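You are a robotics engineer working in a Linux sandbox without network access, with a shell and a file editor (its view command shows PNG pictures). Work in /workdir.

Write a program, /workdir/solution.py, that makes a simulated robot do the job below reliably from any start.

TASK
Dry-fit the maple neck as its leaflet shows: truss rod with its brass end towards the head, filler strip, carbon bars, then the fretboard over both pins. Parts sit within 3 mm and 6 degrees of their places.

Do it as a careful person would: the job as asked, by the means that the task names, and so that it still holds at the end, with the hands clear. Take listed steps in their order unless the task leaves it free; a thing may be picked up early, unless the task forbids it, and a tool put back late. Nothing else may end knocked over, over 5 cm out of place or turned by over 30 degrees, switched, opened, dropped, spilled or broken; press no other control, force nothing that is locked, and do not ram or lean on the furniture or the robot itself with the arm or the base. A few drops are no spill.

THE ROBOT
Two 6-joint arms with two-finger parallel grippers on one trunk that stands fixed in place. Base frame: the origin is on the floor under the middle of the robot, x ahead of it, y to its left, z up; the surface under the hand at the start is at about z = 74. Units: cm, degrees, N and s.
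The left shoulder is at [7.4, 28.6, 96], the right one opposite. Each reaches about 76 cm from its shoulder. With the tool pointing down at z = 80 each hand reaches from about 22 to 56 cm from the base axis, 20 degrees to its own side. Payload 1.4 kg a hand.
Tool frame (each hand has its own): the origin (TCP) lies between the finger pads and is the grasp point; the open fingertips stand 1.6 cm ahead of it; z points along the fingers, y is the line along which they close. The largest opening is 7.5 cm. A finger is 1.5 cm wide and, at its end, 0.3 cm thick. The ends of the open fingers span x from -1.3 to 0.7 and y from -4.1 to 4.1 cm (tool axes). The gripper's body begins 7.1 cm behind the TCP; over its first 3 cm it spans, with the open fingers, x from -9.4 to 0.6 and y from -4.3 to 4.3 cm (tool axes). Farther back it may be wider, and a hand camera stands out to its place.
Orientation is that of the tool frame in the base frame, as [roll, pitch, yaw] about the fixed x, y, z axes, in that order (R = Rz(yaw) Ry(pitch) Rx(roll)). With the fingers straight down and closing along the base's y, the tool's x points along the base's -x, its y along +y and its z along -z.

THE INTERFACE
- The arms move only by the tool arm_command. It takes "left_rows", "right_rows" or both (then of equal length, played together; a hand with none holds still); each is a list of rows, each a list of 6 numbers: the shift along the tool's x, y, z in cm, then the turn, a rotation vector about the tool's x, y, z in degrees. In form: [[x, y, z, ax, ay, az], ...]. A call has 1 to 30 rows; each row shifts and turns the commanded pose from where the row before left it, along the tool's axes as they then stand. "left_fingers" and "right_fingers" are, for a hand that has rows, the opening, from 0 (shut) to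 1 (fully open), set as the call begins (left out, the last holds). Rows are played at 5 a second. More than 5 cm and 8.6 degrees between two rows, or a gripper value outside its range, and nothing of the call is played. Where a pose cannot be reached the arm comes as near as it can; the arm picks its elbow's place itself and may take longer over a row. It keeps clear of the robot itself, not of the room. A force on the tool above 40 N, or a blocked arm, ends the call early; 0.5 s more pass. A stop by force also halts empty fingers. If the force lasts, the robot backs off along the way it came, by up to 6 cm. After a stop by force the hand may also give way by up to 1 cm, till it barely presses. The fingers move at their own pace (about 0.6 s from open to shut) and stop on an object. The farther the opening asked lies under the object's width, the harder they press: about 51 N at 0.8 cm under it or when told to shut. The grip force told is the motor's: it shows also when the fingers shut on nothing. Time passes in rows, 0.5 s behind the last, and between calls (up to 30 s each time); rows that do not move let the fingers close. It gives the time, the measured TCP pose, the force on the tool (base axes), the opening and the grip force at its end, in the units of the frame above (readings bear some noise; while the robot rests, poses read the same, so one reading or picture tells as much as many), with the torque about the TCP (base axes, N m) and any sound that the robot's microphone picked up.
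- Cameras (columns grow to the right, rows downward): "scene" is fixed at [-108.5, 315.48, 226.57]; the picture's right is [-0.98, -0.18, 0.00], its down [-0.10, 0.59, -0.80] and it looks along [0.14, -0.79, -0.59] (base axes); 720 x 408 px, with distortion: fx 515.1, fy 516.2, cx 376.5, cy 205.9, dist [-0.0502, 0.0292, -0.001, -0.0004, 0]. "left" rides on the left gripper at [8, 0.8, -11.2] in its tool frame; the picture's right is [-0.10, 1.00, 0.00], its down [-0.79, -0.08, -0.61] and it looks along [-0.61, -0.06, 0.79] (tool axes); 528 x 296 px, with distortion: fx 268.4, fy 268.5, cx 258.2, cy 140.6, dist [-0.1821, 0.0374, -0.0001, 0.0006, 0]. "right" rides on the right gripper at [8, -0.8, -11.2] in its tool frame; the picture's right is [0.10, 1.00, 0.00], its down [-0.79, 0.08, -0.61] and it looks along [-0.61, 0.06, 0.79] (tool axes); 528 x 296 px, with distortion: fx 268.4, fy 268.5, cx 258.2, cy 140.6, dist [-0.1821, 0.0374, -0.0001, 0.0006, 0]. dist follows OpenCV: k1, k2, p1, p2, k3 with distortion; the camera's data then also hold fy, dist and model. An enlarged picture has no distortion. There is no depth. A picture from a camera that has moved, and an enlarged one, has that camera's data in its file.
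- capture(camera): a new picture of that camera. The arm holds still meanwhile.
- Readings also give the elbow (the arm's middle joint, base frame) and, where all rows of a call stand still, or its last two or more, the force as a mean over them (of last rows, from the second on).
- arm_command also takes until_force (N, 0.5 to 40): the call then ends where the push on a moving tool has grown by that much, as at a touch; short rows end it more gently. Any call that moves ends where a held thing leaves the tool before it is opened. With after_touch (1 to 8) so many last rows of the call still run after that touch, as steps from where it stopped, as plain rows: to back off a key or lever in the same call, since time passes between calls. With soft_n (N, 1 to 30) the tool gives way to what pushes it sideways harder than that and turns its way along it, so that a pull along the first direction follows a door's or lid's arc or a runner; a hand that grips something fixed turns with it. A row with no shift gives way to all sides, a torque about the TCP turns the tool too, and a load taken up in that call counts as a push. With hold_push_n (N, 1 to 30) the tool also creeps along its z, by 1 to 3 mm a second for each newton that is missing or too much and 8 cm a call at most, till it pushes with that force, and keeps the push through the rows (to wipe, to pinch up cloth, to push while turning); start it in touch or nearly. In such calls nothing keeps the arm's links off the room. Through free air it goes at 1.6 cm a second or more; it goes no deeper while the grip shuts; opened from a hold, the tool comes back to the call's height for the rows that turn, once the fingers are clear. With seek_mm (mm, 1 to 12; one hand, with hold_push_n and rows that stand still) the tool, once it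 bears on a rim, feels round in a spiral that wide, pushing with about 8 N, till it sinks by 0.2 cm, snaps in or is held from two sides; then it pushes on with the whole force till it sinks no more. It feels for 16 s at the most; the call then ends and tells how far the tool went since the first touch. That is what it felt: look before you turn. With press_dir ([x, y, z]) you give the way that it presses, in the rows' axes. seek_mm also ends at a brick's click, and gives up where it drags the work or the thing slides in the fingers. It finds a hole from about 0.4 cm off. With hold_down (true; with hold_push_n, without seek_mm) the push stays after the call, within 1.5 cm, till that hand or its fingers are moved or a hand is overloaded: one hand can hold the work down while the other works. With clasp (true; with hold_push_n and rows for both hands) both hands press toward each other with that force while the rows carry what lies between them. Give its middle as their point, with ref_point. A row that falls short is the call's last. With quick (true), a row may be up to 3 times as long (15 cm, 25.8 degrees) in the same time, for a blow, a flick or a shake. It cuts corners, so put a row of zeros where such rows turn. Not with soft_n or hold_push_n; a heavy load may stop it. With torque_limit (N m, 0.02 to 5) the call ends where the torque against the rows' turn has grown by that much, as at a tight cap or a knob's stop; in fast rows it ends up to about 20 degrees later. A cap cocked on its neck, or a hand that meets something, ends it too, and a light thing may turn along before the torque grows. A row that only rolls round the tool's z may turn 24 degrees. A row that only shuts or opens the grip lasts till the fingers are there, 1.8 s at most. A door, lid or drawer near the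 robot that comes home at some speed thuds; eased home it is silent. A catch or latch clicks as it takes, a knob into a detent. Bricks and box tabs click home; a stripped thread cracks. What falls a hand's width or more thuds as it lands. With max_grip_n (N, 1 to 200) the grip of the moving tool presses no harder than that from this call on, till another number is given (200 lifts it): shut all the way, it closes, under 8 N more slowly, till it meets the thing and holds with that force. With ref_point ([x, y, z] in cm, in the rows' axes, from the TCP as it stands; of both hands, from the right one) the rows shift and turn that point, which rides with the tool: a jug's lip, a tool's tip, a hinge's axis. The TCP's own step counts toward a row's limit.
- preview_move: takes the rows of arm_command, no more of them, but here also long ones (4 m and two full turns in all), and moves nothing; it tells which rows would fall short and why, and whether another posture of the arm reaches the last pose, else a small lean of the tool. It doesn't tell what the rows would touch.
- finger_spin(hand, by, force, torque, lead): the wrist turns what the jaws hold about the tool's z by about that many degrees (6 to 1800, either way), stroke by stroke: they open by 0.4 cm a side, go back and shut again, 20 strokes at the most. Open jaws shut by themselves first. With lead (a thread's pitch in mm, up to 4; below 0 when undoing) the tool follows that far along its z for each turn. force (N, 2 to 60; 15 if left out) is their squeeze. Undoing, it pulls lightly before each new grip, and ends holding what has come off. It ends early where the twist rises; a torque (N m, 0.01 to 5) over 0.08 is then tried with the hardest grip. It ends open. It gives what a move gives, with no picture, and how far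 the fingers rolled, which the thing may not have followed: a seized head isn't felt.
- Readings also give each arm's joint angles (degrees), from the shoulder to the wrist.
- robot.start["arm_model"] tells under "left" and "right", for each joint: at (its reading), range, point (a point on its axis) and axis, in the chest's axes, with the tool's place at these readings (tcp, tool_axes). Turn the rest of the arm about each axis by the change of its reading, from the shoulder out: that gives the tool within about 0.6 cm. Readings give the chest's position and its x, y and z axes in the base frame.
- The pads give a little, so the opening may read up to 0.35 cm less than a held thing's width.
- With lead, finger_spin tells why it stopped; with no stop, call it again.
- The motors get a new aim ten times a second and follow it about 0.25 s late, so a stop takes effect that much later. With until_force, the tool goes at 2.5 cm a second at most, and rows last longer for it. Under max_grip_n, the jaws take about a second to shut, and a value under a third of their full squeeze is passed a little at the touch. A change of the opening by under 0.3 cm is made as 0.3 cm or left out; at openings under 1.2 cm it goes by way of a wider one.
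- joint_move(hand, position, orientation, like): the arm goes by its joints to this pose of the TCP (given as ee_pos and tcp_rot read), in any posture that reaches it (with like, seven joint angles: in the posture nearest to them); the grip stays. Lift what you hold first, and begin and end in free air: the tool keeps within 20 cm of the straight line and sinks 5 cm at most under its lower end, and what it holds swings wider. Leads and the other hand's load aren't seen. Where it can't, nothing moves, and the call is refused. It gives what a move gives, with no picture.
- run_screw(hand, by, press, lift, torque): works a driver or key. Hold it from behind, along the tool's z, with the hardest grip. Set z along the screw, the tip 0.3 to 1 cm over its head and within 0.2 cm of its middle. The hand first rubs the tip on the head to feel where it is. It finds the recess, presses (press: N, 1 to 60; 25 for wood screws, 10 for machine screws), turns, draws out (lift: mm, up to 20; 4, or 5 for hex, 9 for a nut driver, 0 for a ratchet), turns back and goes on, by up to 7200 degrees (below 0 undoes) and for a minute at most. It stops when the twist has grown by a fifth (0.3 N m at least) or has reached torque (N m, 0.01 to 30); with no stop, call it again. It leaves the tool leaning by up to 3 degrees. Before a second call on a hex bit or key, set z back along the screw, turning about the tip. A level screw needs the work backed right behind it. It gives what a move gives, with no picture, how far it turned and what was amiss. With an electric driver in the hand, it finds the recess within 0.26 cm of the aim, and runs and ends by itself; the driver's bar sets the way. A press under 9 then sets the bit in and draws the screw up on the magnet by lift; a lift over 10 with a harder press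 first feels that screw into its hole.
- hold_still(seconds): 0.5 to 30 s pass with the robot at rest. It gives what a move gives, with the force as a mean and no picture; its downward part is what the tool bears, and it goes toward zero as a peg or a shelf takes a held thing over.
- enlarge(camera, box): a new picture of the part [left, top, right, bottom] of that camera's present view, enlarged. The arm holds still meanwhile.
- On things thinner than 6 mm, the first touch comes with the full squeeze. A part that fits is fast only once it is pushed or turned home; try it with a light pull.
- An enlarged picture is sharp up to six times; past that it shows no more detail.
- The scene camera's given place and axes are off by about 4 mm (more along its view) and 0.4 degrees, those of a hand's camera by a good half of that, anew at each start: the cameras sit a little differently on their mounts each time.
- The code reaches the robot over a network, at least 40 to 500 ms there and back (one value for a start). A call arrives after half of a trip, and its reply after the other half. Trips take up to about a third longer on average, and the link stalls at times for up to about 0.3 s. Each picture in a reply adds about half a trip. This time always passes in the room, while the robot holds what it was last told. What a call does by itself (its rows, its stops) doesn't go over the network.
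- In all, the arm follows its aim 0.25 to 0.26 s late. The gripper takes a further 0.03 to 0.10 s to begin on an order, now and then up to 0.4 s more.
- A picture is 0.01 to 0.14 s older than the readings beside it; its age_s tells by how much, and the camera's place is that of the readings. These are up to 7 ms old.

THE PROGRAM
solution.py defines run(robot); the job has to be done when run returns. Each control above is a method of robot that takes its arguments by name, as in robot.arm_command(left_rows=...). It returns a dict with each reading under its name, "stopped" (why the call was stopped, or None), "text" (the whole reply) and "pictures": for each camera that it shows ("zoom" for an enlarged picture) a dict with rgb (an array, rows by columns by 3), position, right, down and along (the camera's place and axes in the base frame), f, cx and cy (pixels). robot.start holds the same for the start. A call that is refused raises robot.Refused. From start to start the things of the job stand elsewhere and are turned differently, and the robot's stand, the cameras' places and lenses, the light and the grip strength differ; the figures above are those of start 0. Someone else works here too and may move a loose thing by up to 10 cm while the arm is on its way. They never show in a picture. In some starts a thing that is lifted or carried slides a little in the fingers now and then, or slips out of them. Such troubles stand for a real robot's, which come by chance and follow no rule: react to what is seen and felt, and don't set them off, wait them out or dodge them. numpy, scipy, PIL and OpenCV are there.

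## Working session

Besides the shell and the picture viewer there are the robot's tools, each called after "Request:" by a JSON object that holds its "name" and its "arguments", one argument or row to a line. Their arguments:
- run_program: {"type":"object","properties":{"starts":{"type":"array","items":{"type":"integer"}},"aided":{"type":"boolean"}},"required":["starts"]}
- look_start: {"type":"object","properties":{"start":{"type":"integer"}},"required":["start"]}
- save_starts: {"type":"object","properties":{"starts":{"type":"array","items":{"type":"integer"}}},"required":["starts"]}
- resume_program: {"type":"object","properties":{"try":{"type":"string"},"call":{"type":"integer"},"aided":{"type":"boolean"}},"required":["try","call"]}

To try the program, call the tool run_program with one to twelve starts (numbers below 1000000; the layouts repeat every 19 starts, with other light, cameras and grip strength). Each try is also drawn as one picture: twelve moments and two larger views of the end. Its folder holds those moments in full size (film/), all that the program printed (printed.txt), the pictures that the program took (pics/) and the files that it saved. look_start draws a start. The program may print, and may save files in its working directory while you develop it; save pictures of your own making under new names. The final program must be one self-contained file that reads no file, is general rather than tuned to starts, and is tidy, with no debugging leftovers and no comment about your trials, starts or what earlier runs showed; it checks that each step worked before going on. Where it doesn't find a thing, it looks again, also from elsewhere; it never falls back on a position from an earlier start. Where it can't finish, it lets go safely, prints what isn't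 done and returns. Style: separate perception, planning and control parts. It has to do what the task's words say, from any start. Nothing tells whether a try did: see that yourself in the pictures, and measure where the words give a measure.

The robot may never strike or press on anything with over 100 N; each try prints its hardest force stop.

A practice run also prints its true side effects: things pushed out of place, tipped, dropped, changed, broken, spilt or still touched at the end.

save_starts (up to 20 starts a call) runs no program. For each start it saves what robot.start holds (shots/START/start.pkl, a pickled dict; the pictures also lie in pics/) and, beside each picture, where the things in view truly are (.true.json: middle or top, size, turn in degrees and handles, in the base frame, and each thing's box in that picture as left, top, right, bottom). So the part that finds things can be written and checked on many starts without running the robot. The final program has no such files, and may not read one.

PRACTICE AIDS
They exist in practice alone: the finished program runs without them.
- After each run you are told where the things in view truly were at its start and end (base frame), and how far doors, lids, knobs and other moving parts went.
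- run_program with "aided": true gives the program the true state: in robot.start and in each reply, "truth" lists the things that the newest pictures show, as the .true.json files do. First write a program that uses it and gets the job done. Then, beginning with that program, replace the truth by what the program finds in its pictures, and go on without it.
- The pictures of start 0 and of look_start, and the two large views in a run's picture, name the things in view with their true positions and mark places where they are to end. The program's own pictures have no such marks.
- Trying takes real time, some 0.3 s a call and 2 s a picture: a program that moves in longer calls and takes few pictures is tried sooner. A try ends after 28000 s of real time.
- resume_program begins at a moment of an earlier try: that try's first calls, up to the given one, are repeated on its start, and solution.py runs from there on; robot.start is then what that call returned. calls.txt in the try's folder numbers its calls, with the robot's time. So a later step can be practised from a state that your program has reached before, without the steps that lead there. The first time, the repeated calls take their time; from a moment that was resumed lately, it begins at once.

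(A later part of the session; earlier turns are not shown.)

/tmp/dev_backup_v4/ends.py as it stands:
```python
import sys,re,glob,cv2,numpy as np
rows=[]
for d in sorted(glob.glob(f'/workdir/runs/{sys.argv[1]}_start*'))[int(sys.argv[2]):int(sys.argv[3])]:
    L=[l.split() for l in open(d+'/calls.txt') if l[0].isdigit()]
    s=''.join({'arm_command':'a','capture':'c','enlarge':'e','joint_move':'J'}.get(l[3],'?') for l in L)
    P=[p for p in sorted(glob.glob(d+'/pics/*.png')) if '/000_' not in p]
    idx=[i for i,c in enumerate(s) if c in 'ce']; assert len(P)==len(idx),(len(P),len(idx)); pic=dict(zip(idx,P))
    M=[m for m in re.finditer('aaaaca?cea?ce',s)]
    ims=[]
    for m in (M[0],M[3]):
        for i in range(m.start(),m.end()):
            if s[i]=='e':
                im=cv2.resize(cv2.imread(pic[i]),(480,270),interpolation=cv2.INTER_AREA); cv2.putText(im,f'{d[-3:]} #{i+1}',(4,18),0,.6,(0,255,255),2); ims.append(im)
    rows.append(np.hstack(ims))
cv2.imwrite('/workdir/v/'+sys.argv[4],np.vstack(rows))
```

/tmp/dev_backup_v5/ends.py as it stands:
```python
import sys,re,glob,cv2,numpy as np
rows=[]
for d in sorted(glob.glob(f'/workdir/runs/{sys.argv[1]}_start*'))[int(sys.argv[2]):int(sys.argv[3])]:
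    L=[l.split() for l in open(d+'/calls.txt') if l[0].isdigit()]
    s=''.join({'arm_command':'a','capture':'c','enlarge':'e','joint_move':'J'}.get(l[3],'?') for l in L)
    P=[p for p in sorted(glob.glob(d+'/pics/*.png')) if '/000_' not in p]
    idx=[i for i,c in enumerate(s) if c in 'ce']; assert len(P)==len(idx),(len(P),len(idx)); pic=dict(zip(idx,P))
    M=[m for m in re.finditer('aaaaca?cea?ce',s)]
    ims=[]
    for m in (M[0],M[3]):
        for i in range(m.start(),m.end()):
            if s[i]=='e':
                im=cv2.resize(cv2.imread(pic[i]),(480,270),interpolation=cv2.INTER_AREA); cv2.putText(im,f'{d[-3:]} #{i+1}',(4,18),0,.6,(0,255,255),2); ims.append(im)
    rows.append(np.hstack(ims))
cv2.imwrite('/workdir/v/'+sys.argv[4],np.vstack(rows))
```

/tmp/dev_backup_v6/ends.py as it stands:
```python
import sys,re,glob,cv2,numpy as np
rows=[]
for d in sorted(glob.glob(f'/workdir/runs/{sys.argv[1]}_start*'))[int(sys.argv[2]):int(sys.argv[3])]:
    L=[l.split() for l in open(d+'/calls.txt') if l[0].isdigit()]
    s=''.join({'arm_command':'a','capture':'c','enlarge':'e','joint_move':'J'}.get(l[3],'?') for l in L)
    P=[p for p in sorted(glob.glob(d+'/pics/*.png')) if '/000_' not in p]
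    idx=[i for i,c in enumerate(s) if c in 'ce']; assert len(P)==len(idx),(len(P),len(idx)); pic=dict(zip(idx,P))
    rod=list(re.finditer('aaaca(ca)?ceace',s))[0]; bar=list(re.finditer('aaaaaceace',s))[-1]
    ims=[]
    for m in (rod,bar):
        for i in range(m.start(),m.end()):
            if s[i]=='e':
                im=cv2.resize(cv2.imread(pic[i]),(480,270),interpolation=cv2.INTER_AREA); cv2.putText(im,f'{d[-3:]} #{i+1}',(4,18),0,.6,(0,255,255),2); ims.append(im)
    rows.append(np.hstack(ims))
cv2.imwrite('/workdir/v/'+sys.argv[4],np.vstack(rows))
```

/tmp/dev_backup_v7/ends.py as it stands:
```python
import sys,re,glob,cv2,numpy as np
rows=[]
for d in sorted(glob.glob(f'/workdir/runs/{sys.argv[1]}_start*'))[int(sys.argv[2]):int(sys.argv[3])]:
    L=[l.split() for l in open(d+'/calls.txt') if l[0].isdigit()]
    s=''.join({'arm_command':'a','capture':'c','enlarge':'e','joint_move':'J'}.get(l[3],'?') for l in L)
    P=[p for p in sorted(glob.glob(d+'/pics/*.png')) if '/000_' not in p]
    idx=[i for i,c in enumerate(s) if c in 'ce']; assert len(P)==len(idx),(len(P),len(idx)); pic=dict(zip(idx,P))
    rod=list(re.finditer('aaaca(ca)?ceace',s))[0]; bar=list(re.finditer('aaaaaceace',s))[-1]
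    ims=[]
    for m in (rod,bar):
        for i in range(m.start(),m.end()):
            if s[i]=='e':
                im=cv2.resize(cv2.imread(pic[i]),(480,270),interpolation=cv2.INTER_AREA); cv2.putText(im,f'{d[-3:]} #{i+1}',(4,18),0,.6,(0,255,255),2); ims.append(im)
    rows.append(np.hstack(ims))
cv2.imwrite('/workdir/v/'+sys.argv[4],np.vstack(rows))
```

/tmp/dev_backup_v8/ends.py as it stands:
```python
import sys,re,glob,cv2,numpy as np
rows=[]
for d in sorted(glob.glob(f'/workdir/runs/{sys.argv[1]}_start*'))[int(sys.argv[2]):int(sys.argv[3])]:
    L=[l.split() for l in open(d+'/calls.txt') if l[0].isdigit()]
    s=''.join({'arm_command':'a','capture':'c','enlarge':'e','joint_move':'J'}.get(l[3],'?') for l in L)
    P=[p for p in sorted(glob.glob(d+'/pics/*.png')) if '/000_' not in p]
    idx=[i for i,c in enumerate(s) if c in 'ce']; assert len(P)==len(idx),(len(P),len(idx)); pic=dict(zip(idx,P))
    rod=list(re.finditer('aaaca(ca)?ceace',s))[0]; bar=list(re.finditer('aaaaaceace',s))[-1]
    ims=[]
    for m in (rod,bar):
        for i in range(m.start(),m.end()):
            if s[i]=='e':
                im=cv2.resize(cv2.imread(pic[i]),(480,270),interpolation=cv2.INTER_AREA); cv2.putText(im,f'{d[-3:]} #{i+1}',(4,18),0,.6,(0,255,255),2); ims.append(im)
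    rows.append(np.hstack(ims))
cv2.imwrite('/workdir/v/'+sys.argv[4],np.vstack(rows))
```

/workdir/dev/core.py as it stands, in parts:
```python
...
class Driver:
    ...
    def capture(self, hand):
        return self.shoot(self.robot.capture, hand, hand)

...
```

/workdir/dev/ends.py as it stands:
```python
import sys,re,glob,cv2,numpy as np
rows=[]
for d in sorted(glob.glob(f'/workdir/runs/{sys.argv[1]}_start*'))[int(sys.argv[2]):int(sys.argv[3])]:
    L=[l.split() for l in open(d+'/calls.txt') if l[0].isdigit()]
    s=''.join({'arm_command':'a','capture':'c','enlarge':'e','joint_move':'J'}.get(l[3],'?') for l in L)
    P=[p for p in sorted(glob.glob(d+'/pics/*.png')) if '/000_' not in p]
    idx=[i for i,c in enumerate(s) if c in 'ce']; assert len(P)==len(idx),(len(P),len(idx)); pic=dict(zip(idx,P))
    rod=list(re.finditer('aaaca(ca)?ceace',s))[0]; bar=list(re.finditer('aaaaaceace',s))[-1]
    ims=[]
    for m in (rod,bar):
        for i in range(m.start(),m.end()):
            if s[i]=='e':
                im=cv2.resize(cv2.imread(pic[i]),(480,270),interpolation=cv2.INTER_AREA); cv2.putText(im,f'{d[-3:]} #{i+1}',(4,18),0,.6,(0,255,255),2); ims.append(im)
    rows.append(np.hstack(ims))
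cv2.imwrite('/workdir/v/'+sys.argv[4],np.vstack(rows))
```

View /workdir/v/e1.png

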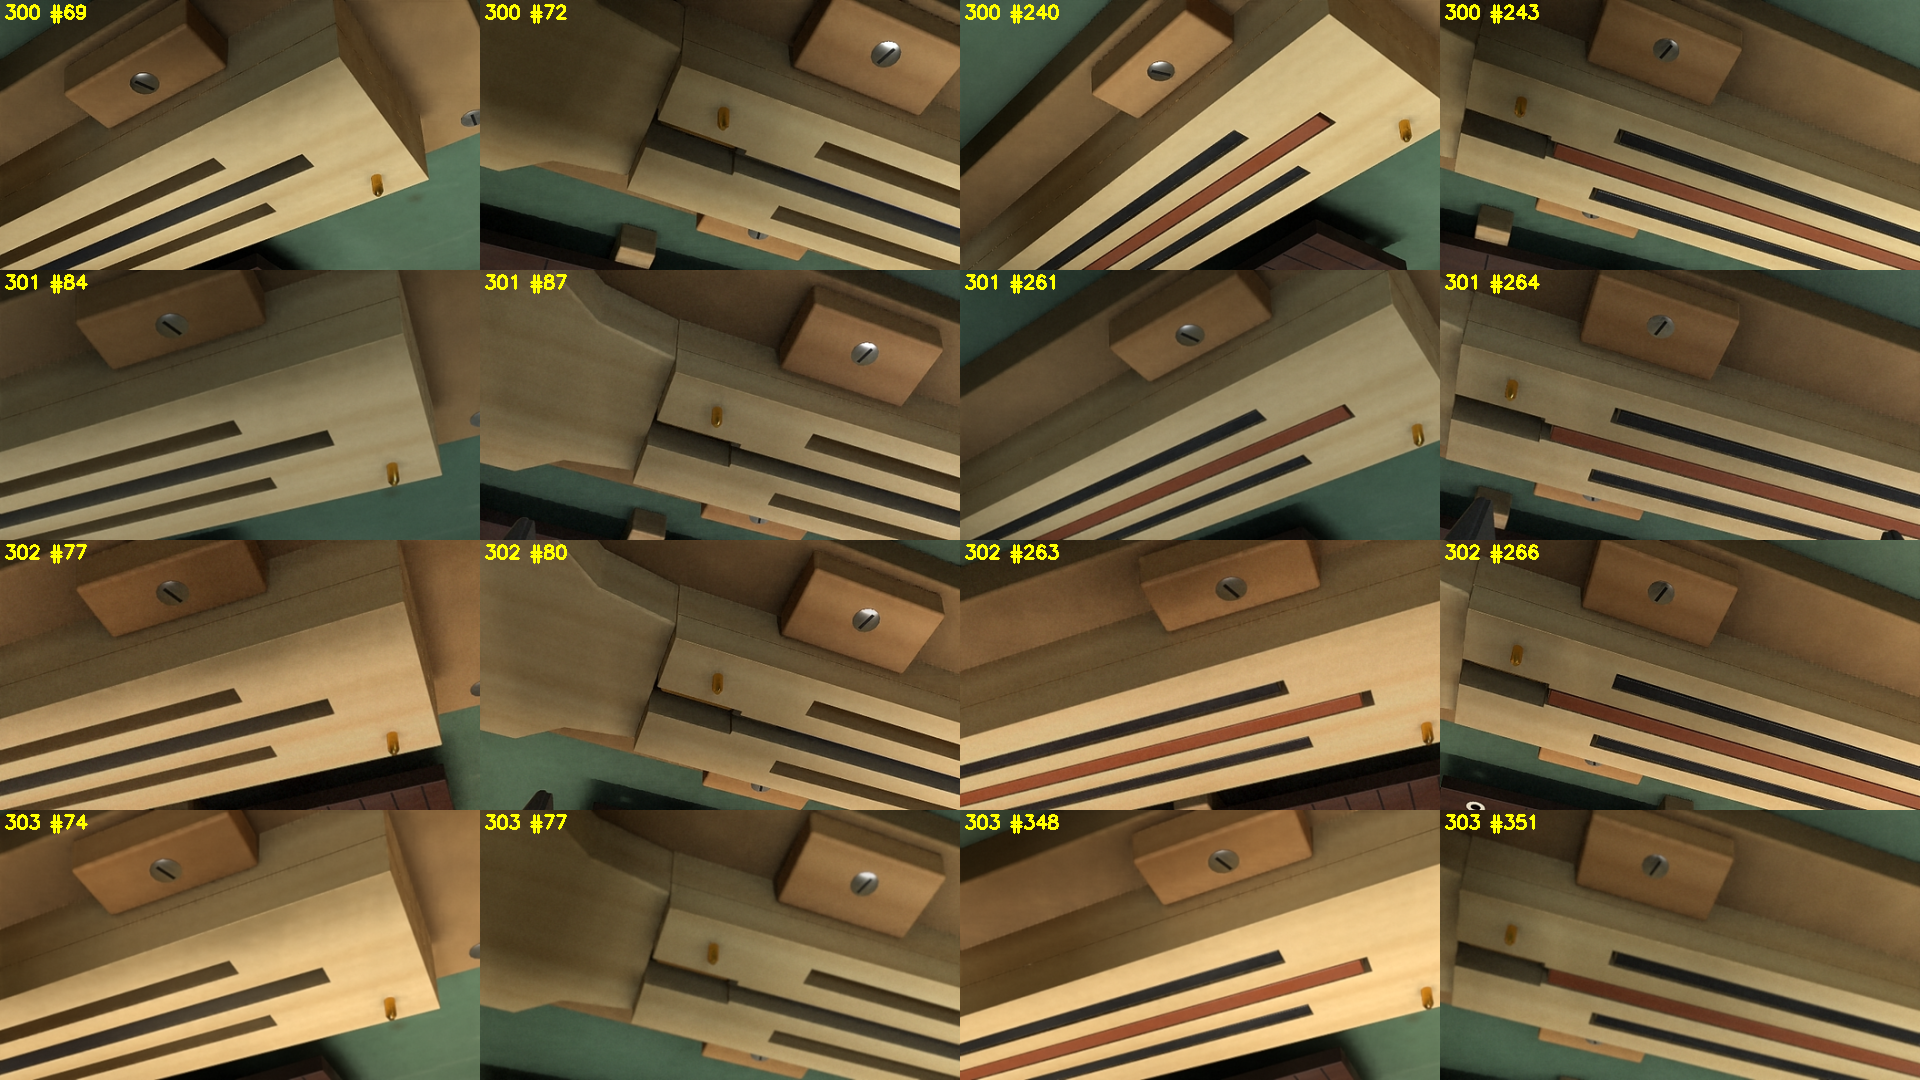

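View /workdir/v/e2.png

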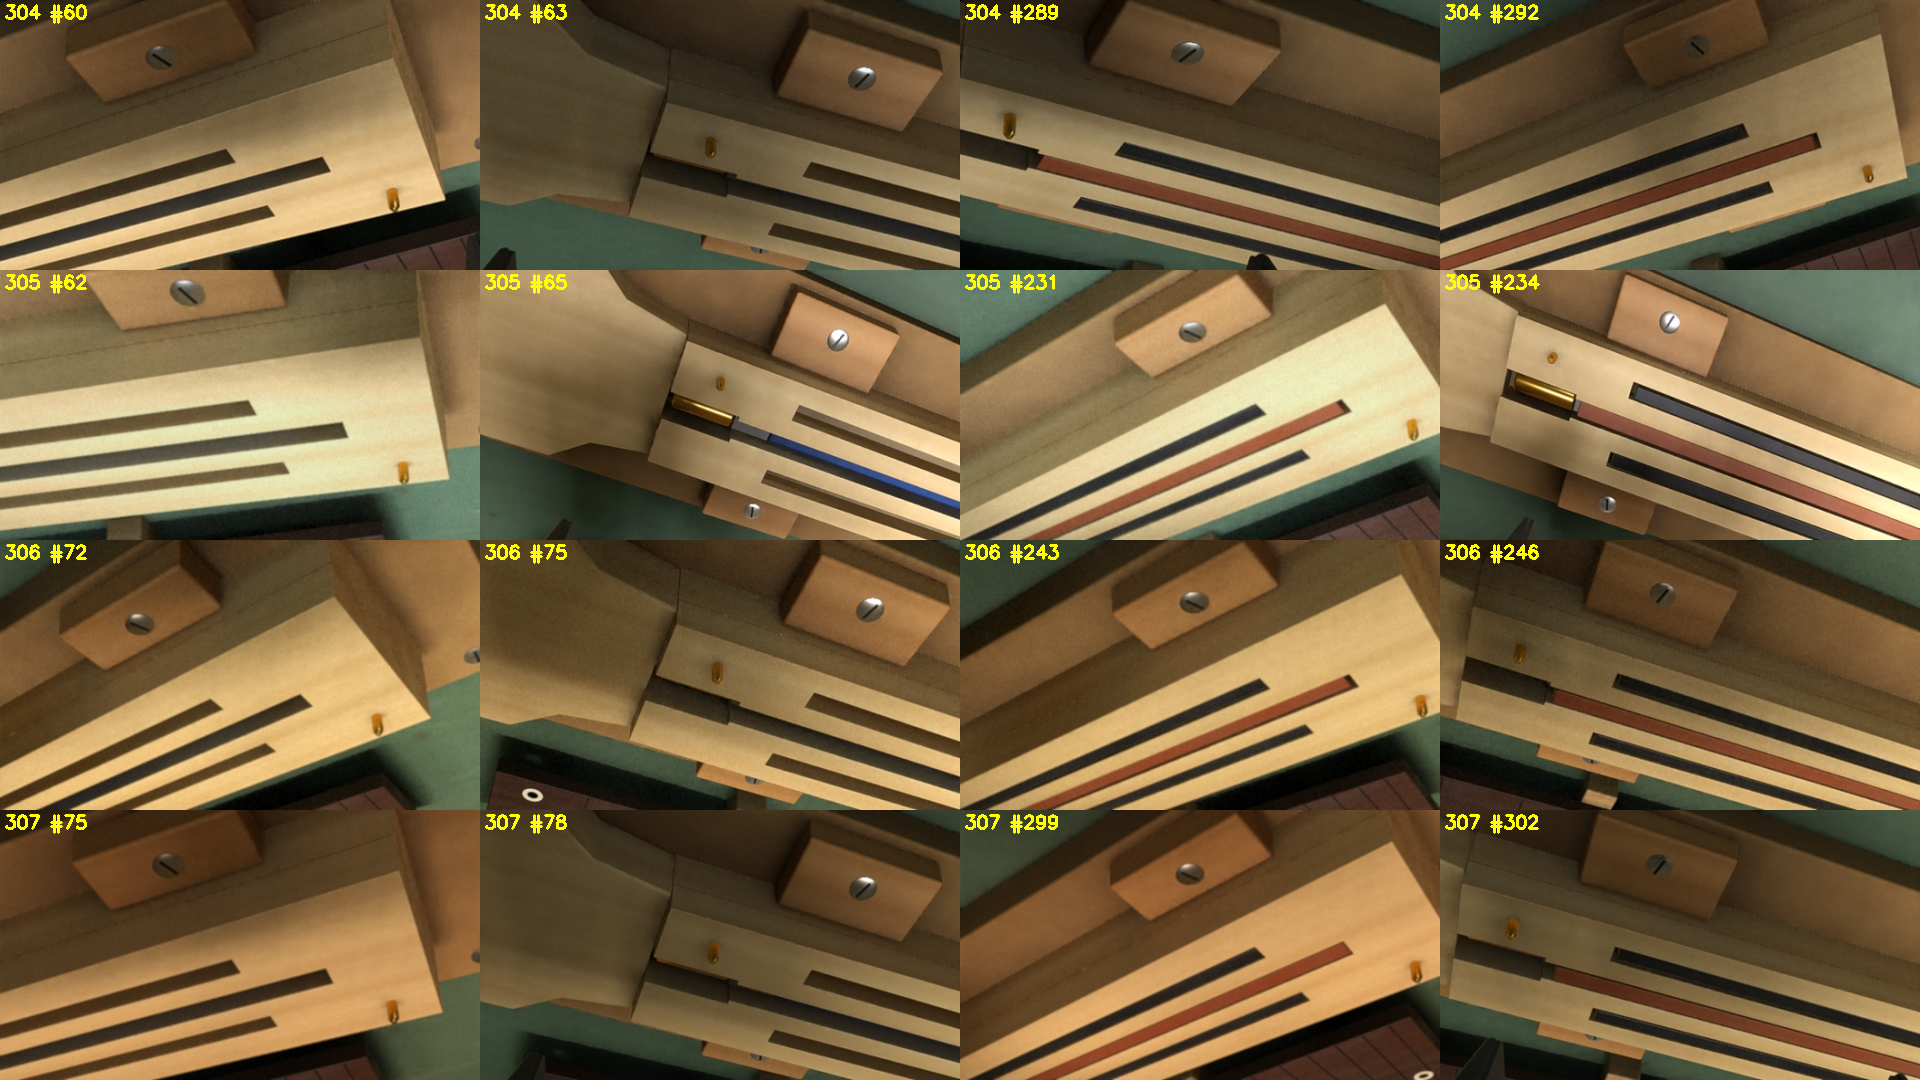

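```bash
cd /workdir; rm v/e1.png v/e2.png; python3 dev/ends.py 070 0 4 e1.png; python3 dev/ends.py 070 4 8 e2.png; python3 dev/ends.py 070 8 12 e3.png; grep -n joint_move runs/070_*/calls.txt
```

```text
runs/070_start313/calls.txt:337:337 523.7 s joint_move
runs/070_start313/calls.txt:428:428 683.9 s joint_move
runs/070_start321/calls.txt:29:29 43.7 s joint_move
runs/070_start321/calls.txt:256:256 382.5 s joint_move
runs/070_start322/calls.txt:334:334 394.5 s joint_move
```

View /workdir/v/e1.png

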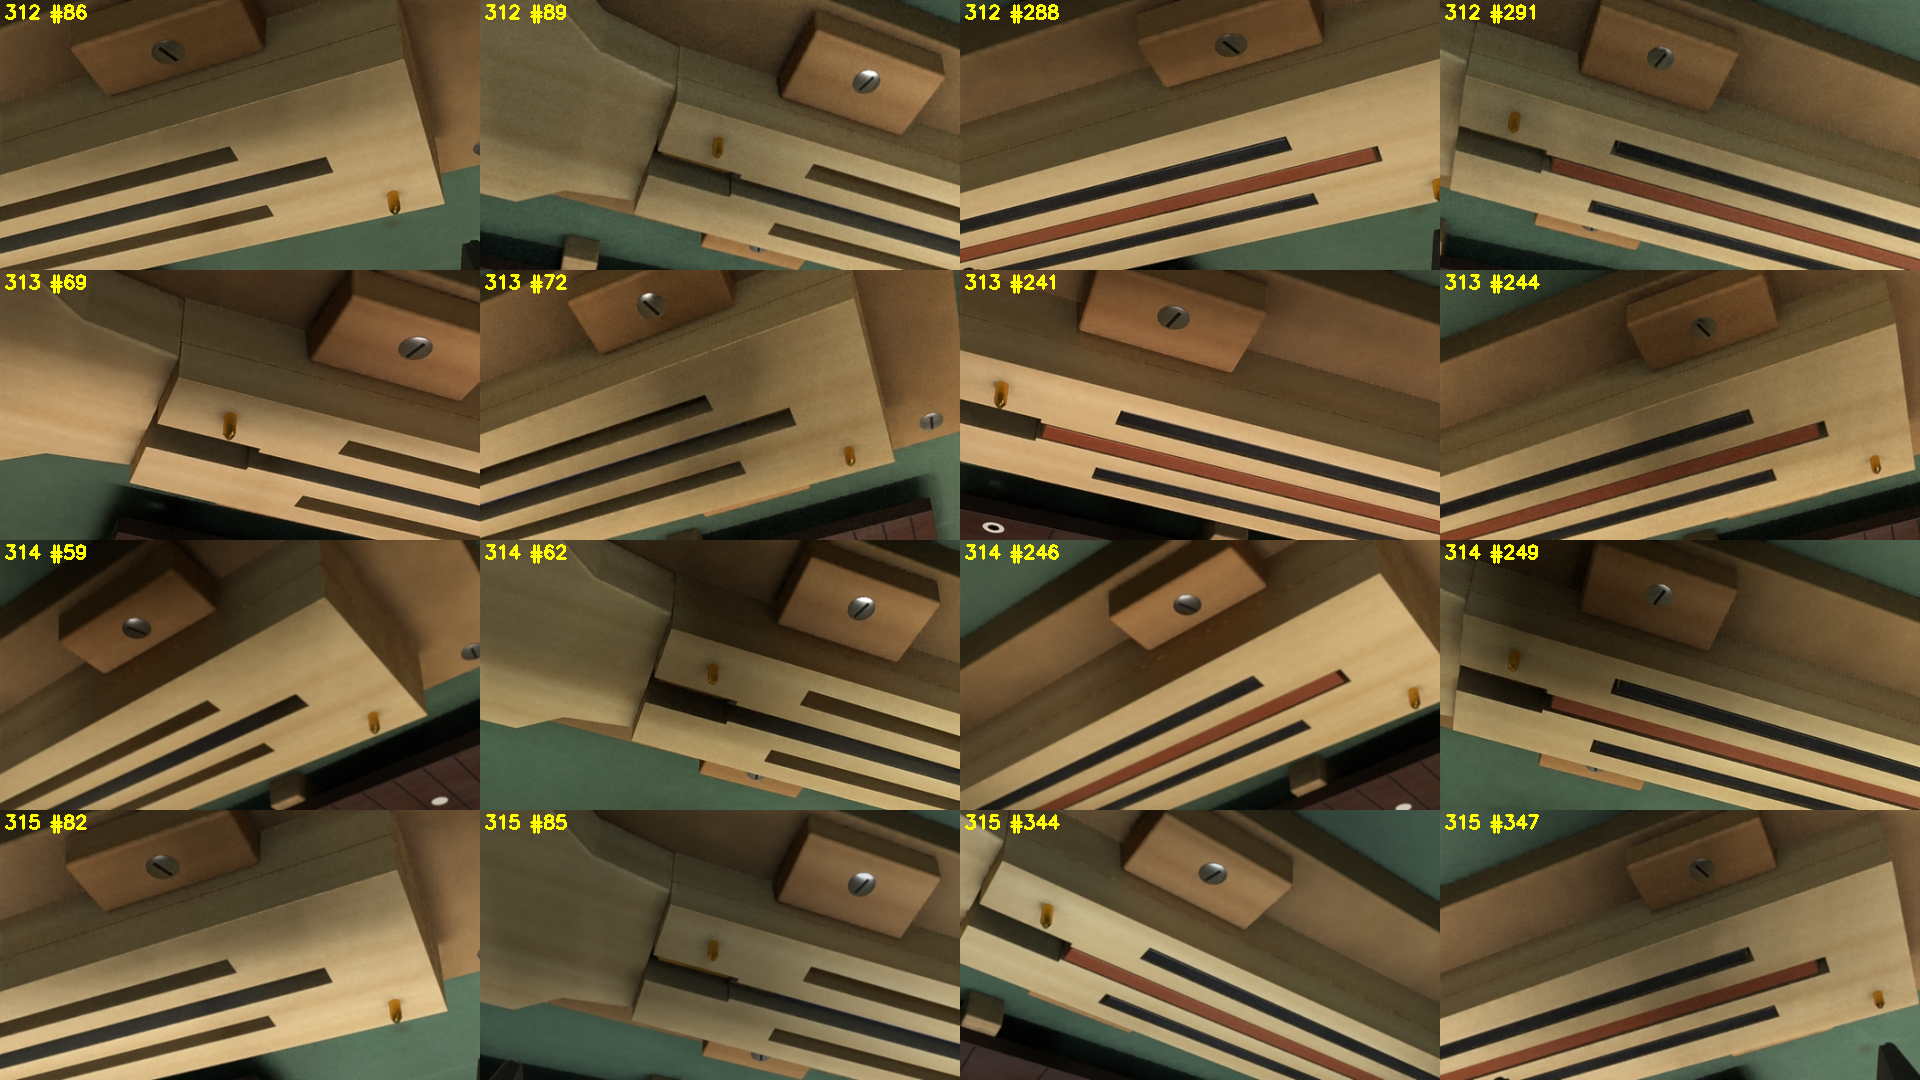

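View /workdir/v/e2.png

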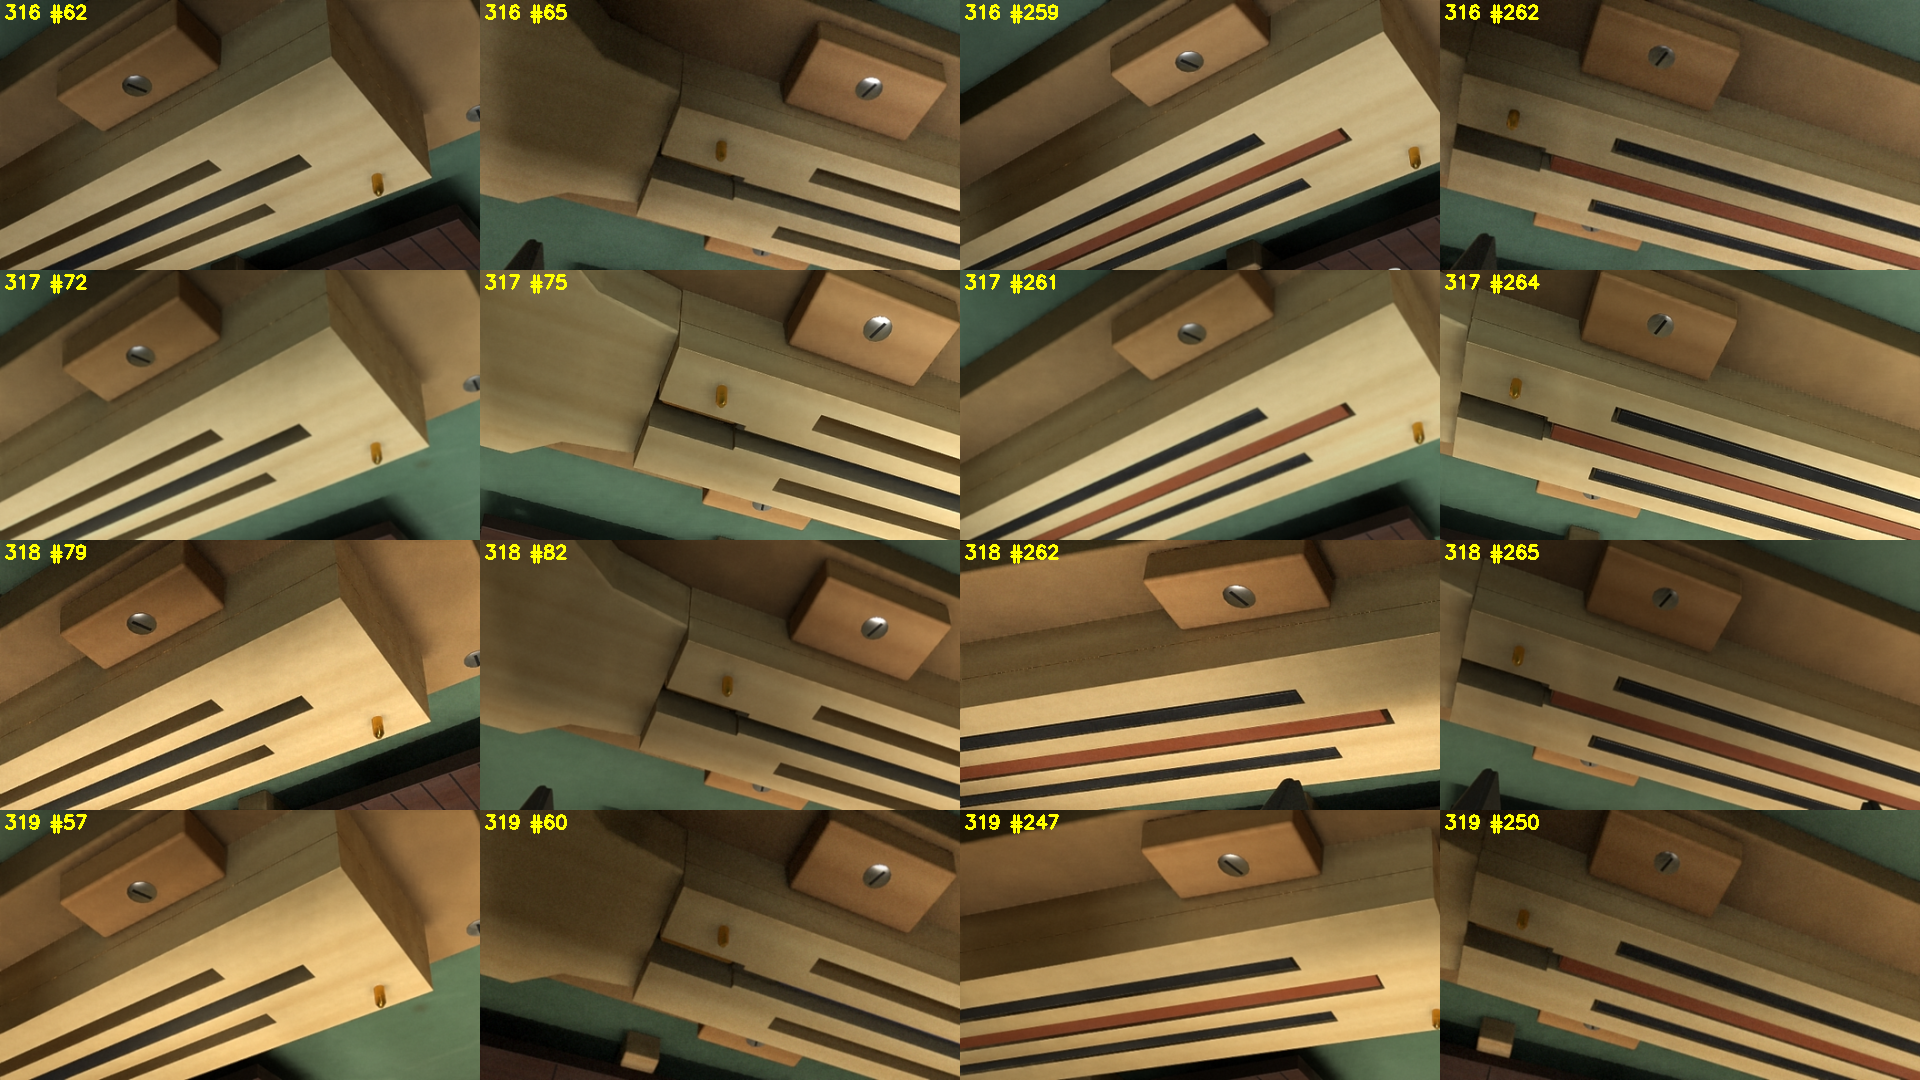

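View /workdir/v/e3.png

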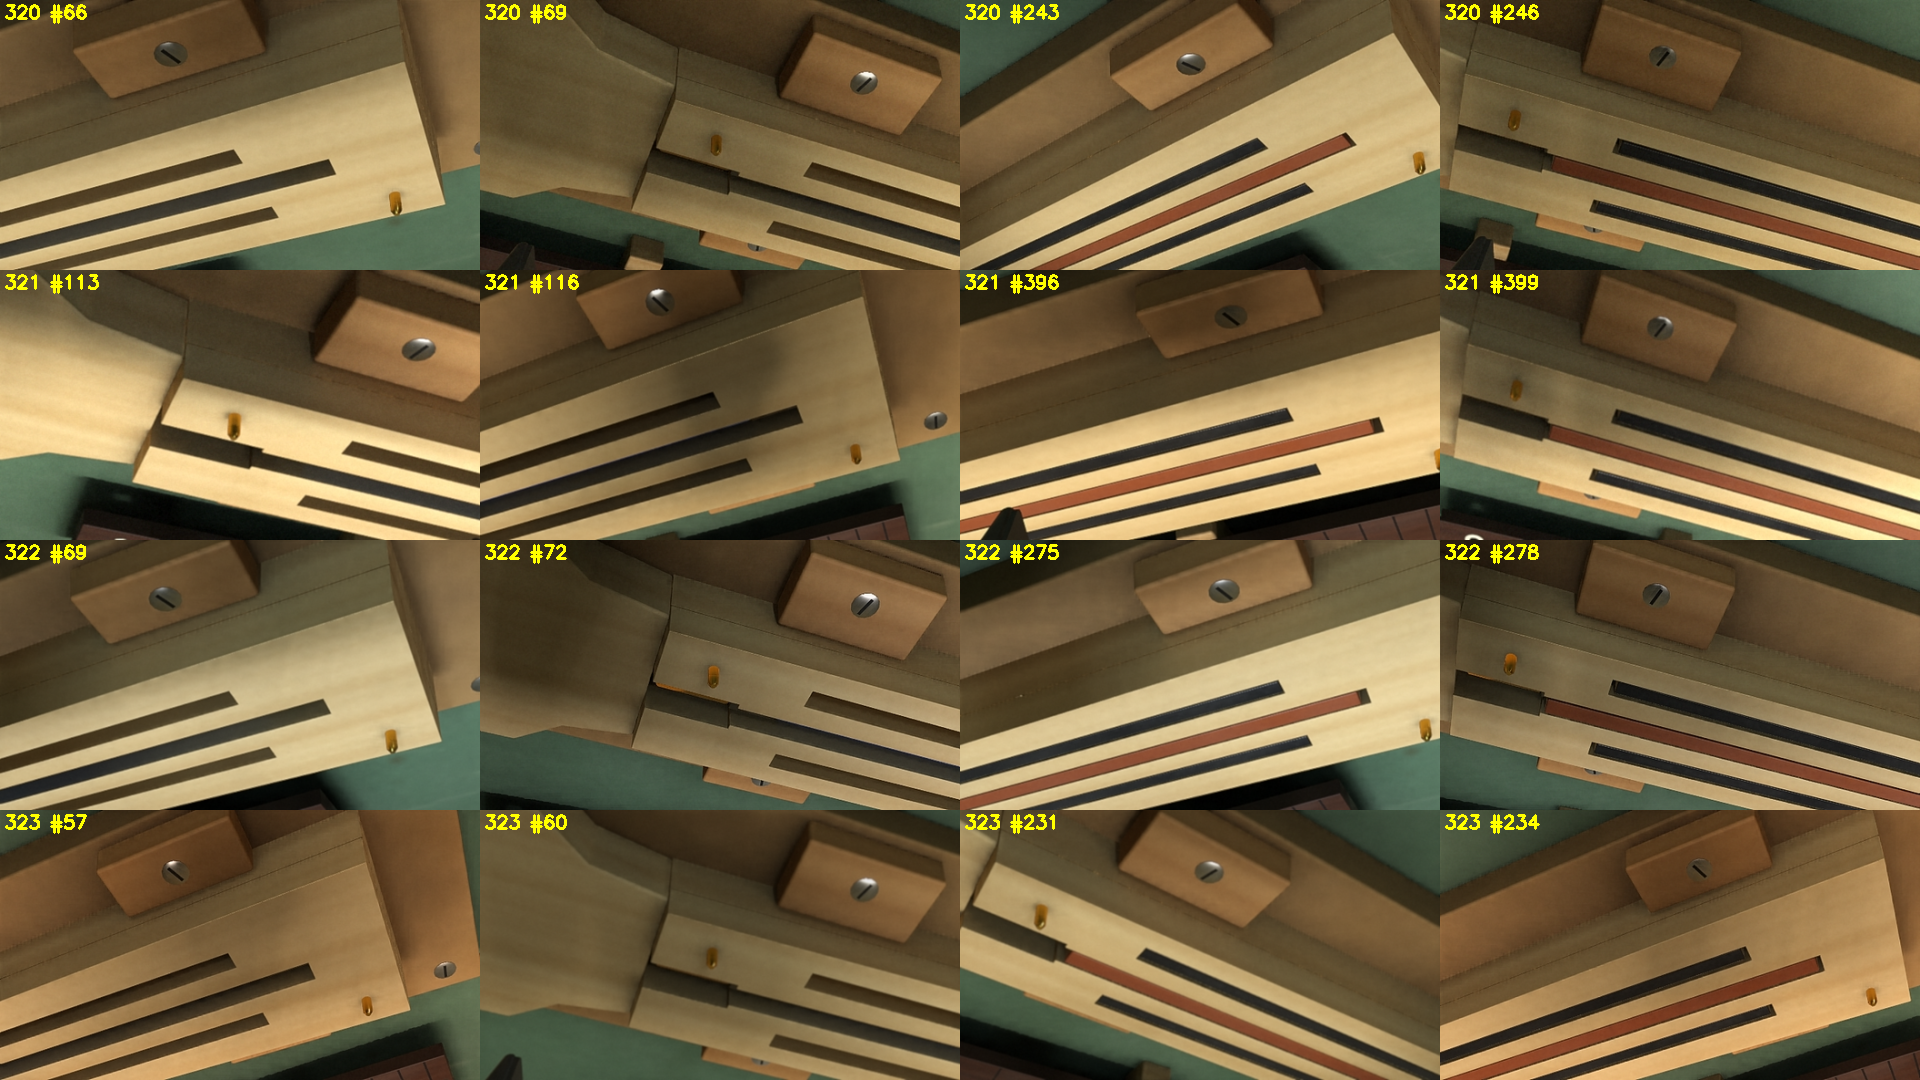

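```bash
cd /workdir; cat dev/sol_probe.py | head -20; sed -n '328,345p;420,430p' runs/070_start313/calls.txt | tr '\n' ';'; echo; sed -n '22,34p;250,260p' runs/070_start321/calls.txt | tr '\n' ';'; echo; sed -n '322,340p' runs/070_start322/calls.txt | tr '\n' ';'; ls runs/070_start313/film
```

```text
def run(robot):
    seen={}
    for r in (robot.start, robot.capture(camera='left'), robot.capture(camera='right')):
        for t in r.get('truth',[]):
            if any(w in t['name'] for w in ('truss','filler','carbon')): seen[(t['name'],tuple(t['centre']))]={k:v for k,v in t.items() if k in('turn','turned','tilt','yaw','turn_deg')}
    for k,v in seen.items(): print(k,v)
328 510.0 s arm_command;329 510.4 s enlarge;330 513.0 s arm_command;331 513.4 s enlarge;332 516.4 s arm_command;333 516.8 s enlarge;334 518.8 s arm_command;335 519.3 s enlarge;336 522.5 s arm_command;337 523.7 s joint_move;338 526.9 s arm_command;339 532.0 s arm_command;340 535.7 s arm_command;341 536.1 s capture;342 539.5 s arm_command;343 540.0 s capture;344 544.8 s arm_command;345 545.2 s capture;420 668.8 s capture;421 669.6 s capture;422 670.2 s enlarge;423 675.0 s arm_command;424 675.4 s capture;425 676.1 s enlarge;426 679.5 s arm_command;427 682.8 s arm_command;428 683.9 s joint_move;
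22 34.2 s arm_command;23 34.6 s enlarge;24 37.1 s arm_command;25 37.5 s enlarge;26 39.5 s arm_command;27 39.8 s enlarge;28 42.6 s arm_command;29 43.7 s joint_move;30 45.4 s arm_command;31 48.3 s arm_command;32 53.5 s arm_command;33 56.6 s arm_command;34 60.1 s arm_command;250 375.7 s arm_command;251 376.1 s enlarge;252 376.7 s capture;253 377.3 s capture;254 378.0 s enlarge;255 381.4 s arm_command;256 382.5 s joint_move;257 385.6 s arm_command;258 390.6 s arm_command;259 394.2 s arm_command;260 394.6 s capture;
322 382.1 s enlarge;323 382.4 s capture;324 382.7 s capture;325 382.9 s enlarge;326 383.2 s capture;327 383.5 s capture;328 384.7 s capture;329 385.0 s capture;330 385.3 s enlarge;331 389.5 s arm_command;332 391.5 s arm_command;333 393.6 s arm_command;334 394.5 s joint_move;335 395.9 s arm_command;336 400.8 s arm_command;337 405.0 s arm_command;338 405.2 s capture;339 408.0 s arm_command;340 408.2 s capture;00_0s.png
01_28s.png
02_65s.png
03_95s.png
04_124s.png
05_159s.png
06_226s.png
07_282s.png
08_352s.png
09_437s.png
10_606s.png
11_684s.png
```

View /workdir/runs/070_start313/film.png

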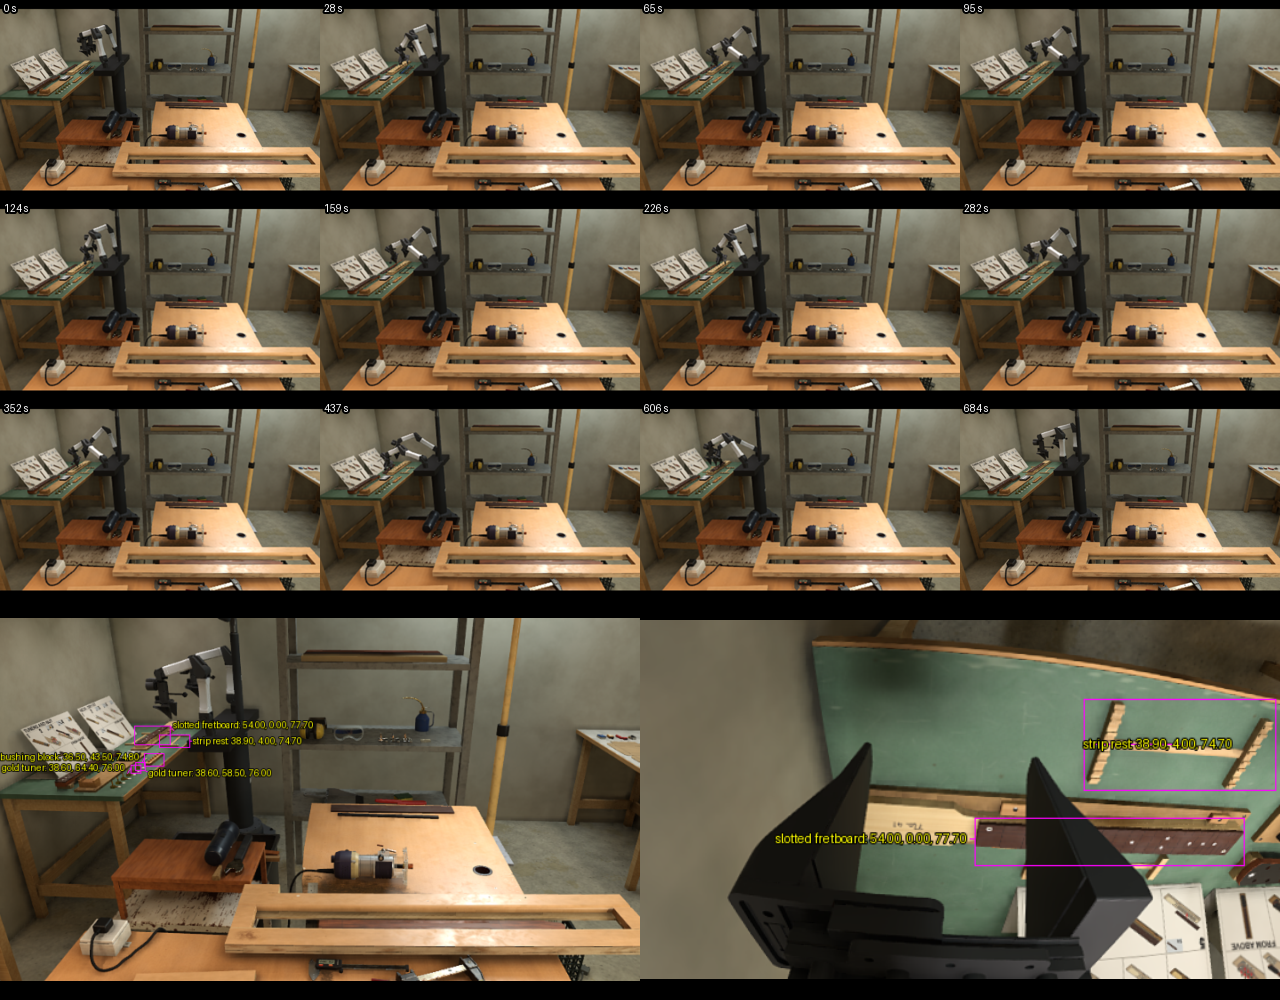

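```bash
cd /workdir; cmp solution.py dev/final_v4.txt && cat > solution.py <<'EOF'
def run(robot):
    print([l[:230] for l in robot.start['text'].split('\n') if any(w in l for w in ('stopped','reach','sound','short','thud','finger_gap','ee_pos','ft_force'))])
    seen={}
    for r in (robot.capture(camera='left'), robot.capture(camera='right')):
        for t in r.get('truth',[]):
            if any(w in t['name'] for w in ('truss','filler','carbon','slotted fret')): seen[(t['name'],tuple(t['centre']))]=(t.get('yaw'),t.get('tilt'))
    print(seen)
EOF
cp solution.py dev/sol_probe2.py
```

```text
(no output)
```

Request:
{"name": "resume_program", "arguments": {
  "try": "070_start321",
  "call": 28,
  "aided": true
}}

```text
start 321: the program ran to its end; ended at 44 s after 2 calls; force stops 0; side effects: none; picture: runs/071_start321/film.png
truly, at the start (base frame, cm): truss rod middle [41.5, -9.5, 75.7], turned -88.0 degrees; mahogany filler strip middle [35.5, -9.6, 75.5], turned -88.0 degrees; carbon bar middle [38.5, -9.6, 75.7], turned -88.0 degrees; carbon bar middle [44.5, -10.2, 75.7], turned -88.0 degrees; slotted fretboard middle [64.7, -0.4, 75.5], turned -90.0 degrees; strip rest middle [40.0, -9.2, 74.7], turned -88.0 degrees; tuner bushing middle [36.5, 35.5, 75.6], turned -5.0 degrees; tuner bushing middle [36.5, 38.7, 75.6], turned -22.0 degrees; tuner bushing middle [36.5, 41.9, 75.6], turned -39.0 degrees; fretboard rest middle [64.7, -0.4, 74.6], turned -90.0 degrees
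truly, at the end (base frame, cm): truss rod middle [40.8, -9.8, 76.0], turned -88.0 degrees; mahogany filler strip middle [35.3, -9.7, 75.5], turned -88.0 degrees; carbon bar middle [38.3, -9.7, 75.7], turned -88.0 degrees; carbon bar middle [44.4, -10.3, 75.7], turned -88.0 degrees; slotted fretboard middle [64.7, -0.4, 75.5], turned -90.0 degrees; strip rest middle [39.8, -9.2, 74.7], turned -88.0 degrees; fretboard rest middle [64.7, -0.4, 74.6], turned -90.0 degrees; bushing block middle [36.5, 43.5, 74.8], turned -90.0 degrees; neck leaflet middle [81.0, -5.0, 87.3], turned -89.0 degrees
['left_ee_pos: [36.81, 11.5, 85.59]', 'left_ft_force: [-0.7, 0.6, 0.1]', 'left_finger_gap: 7.5', 'right_ee_pos: [40.78, -10.54, 82.16]', 'right_ft_force: [0.0, -0.5, -0.2]', 'right_finger_gap: 0.0', 'stopped in row 7 (right hand): the held thing left the tool; the commanded pose is now the measured one']
{('truss rod', (40.8, -9.8, 76.0)): (-88.0, 0), ('mahogany filler strip', (35.3, -9.7, 75.5)): (-88.0, 0), ('carbon bar', (38.3, -9.7, 75.7)): (-88.0, 0), ('carbon bar', (44.4, -10.3, 75.7)): (-88.0, 0), ('slotted fretboard', (64.7, -0.4, 75.5)): (-90.0, 0)}
```

Request:
{"name": "resume_program", "arguments": {
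  "try": "070_start321",
  "call": 255,
  "aided": true
}}

```text
start 321: the program ran to its end; ended at 383 s after 2 calls; force stops 0; side effects: core bar is still touched; picture: runs/072_start321/film.png
truly, at the start (base frame, cm): truss rod middle [41.5, -9.5, 75.7], turned -88.0 degrees; mahogany filler strip middle [35.5, -9.6, 75.5], turned -88.0 degrees; carbon bar middle [38.5, -9.6, 75.7], turned -88.0 degrees; carbon bar middle [44.5, -10.2, 75.7], turned -88.0 degrees; slotted fretboard middle [64.7, -0.4, 75.5], turned -90.0 degrees; strip rest middle [40.0, -9.2, 74.7], turned -88.0 degrees; tuner bushing middle [36.5, 35.5, 75.6], turned -5.0 degrees; tuner bushing middle [36.5, 38.7, 75.6], turned -22.0 degrees; tuner bushing middle [36.5, 41.9, 75.6], turned -39.0 degrees; fretboard rest middle [64.7, -0.4, 74.6], turned -90.0 degrees
truly, at the end (base frame, cm): mahogany filler strip middle [54.0, 0.0, 77.1], turned -90.0 degrees; carbon bar middle [55.4, -0.7, 82.0], turned -90.0 degrees; carbon bar middle [44.3, -10.3, 75.7], turned -88.0 degrees; slotted fretboard middle [64.7, -0.4, 75.5], turned -90.0 degrees; fretboard rest middle [64.7, -0.4, 74.6], turned -90.0 degrees; strip rest middle [39.7, -9.2, 74.7], turned -88.0 degrees; neck leaflet middle [81.0, -5.0, 87.3], turned -89.0 degrees; bushing block middle [36.5, 43.5, 74.8], turned -90.0 degrees
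['left_ee_pos: [33.82, 8.37, 86.01]', 'left_ft_force: [1.5, -0.8, -0.3]', 'left_finger_gap: 7.45', 'right_ee_pos: [55.5, -5.39, 84.16]', 'right_ft_force: [-13.1, -4.0, -0.4]', 'right_finger_gap: 0.39']
{('truss rod', (54.0, -1.1, 76.3)): (-90.0, 0), ('mahogany filler strip', (54.0, 0.0, 77.1)): (-90.0, 0), ('carbon bar', (55.4, -0.7, 82.0)): (-90.0, 1), ('carbon bar', (44.3, -10.3, 75.7)): (-88.0, 0), ('slotted fretboard', (64.7, -0.4, 75.5)): (-90.0, 0)}
```

Request:
{"name": "resume_program", "arguments": {
  "try": "070_start322",
  "call": 333,
  "aided": true
}}

```text
start 322: the program ran to its end; ended at 394 s after 2 calls; force stops 0; side effects: none; picture: runs/073_start322/film.png
truly, at the start (base frame, cm): truss rod middle [39.9, -10.4, 75.7], turned -86.0 degrees; mahogany filler strip middle [33.9, -10.8, 75.5], turned -86.0 degrees; carbon bar middle [36.9, -10.7, 75.7], turned -86.0 degrees; carbon bar middle [42.9, -11.0, 75.7], turned -86.0 degrees; slotted fretboard middle [65.9, -14.7, 75.5], turned -87.0 degrees; strip rest middle [38.3, -10.1, 74.7], turned -86.0 degrees; tuner bushing middle [36.5, 25.5, 75.6], turned -5.0 degrees; tuner bushing middle [36.5, 28.7, 75.6], turned -22.0 degrees; tuner bushing middle [36.5, 31.9, 75.6], turned -39.0 degrees; bushing block middle [36.5, 33.5, 74.8], turned -90.0 degrees; tuner bushing middle [36.5, 35.1, 75.6], turned -56.0 degrees; slotted bone nut middle [41.8, 33.5, 74.5], turned -86.0 degrees; tuner bushing middle [36.5, 38.3, 75.6], turned -73.0 degrees
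truly, at the end (base frame, cm): slotted fretboard middle [53.9, -12.5, 78.1], turned -93.0 degrees; fretboard rest middle [66.4, -14.7, 74.6], turned -92.0 degrees; strip rest middle [38.1, -10.2, 74.7], turned -86.0 degrees; tuner bushing middle [36.5, 25.5, 75.6], turned -5.0 degrees; tuner bushing middle [36.5, 28.7, 75.6], turned -22.0 degrees; tuner bushing middle [36.5, 31.9, 75.6], turned -39.0 degrees; tuner bushing middle [36.5, 35.1, 75.6], turned -56.0 degrees; bushing block middle [36.5, 33.5, 74.8], turned -90.0 degrees; tuner bushing middle [36.5, 38.3, 75.6], turned -73.0 degrees; slotted bone nut middle [41.8, 33.5, 74.5], turned -86.0 degrees; tuner bushing middle [36.5, 41.5, 75.6], turned -90.0 degrees; neck leaflet middle [83.3, -18.1, 87.3], turned -90.0 degrees; gold tuner middle [38.6, 48.5, 76.0], turned -90.0 degrees; gold tuner middle [38.6, 54.4, 76.0], turned -95.0 degrees; gold tuner middle [38.7, 59.8, 76.0], turned -78.0 degrees
['left_ee_pos: [32.47, 24.77, 95.86]', 'left_ft_force: [0.4, 1.1, 0.0]', 'left_finger_gap: 7.5', 'right_ee_pos: [53.76, -18.41, 82.42]', 'right_ft_force: [-0.5, -0.2, 0.1]', 'right_finger_gap: 0.0', 'stopped in row 4 (right hand): the held thing left the tool; the commanded pose is now the measured one']
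{('truss rod', (54.0, -11.1, 76.3)): (-90.0, 0), ('mahogany filler strip', (54.1, -10.0, 77.1)): (-90.0, 0), ('carbon bar', (55.4, -9.9, 76.9)): (-90.0, 0), ('carbon bar', (52.6, -9.9, 76.9)): (-90.0, 0), ('slotted fretboard', (53.9, -12.5, 78.1)): (-93.0, 1)}
```

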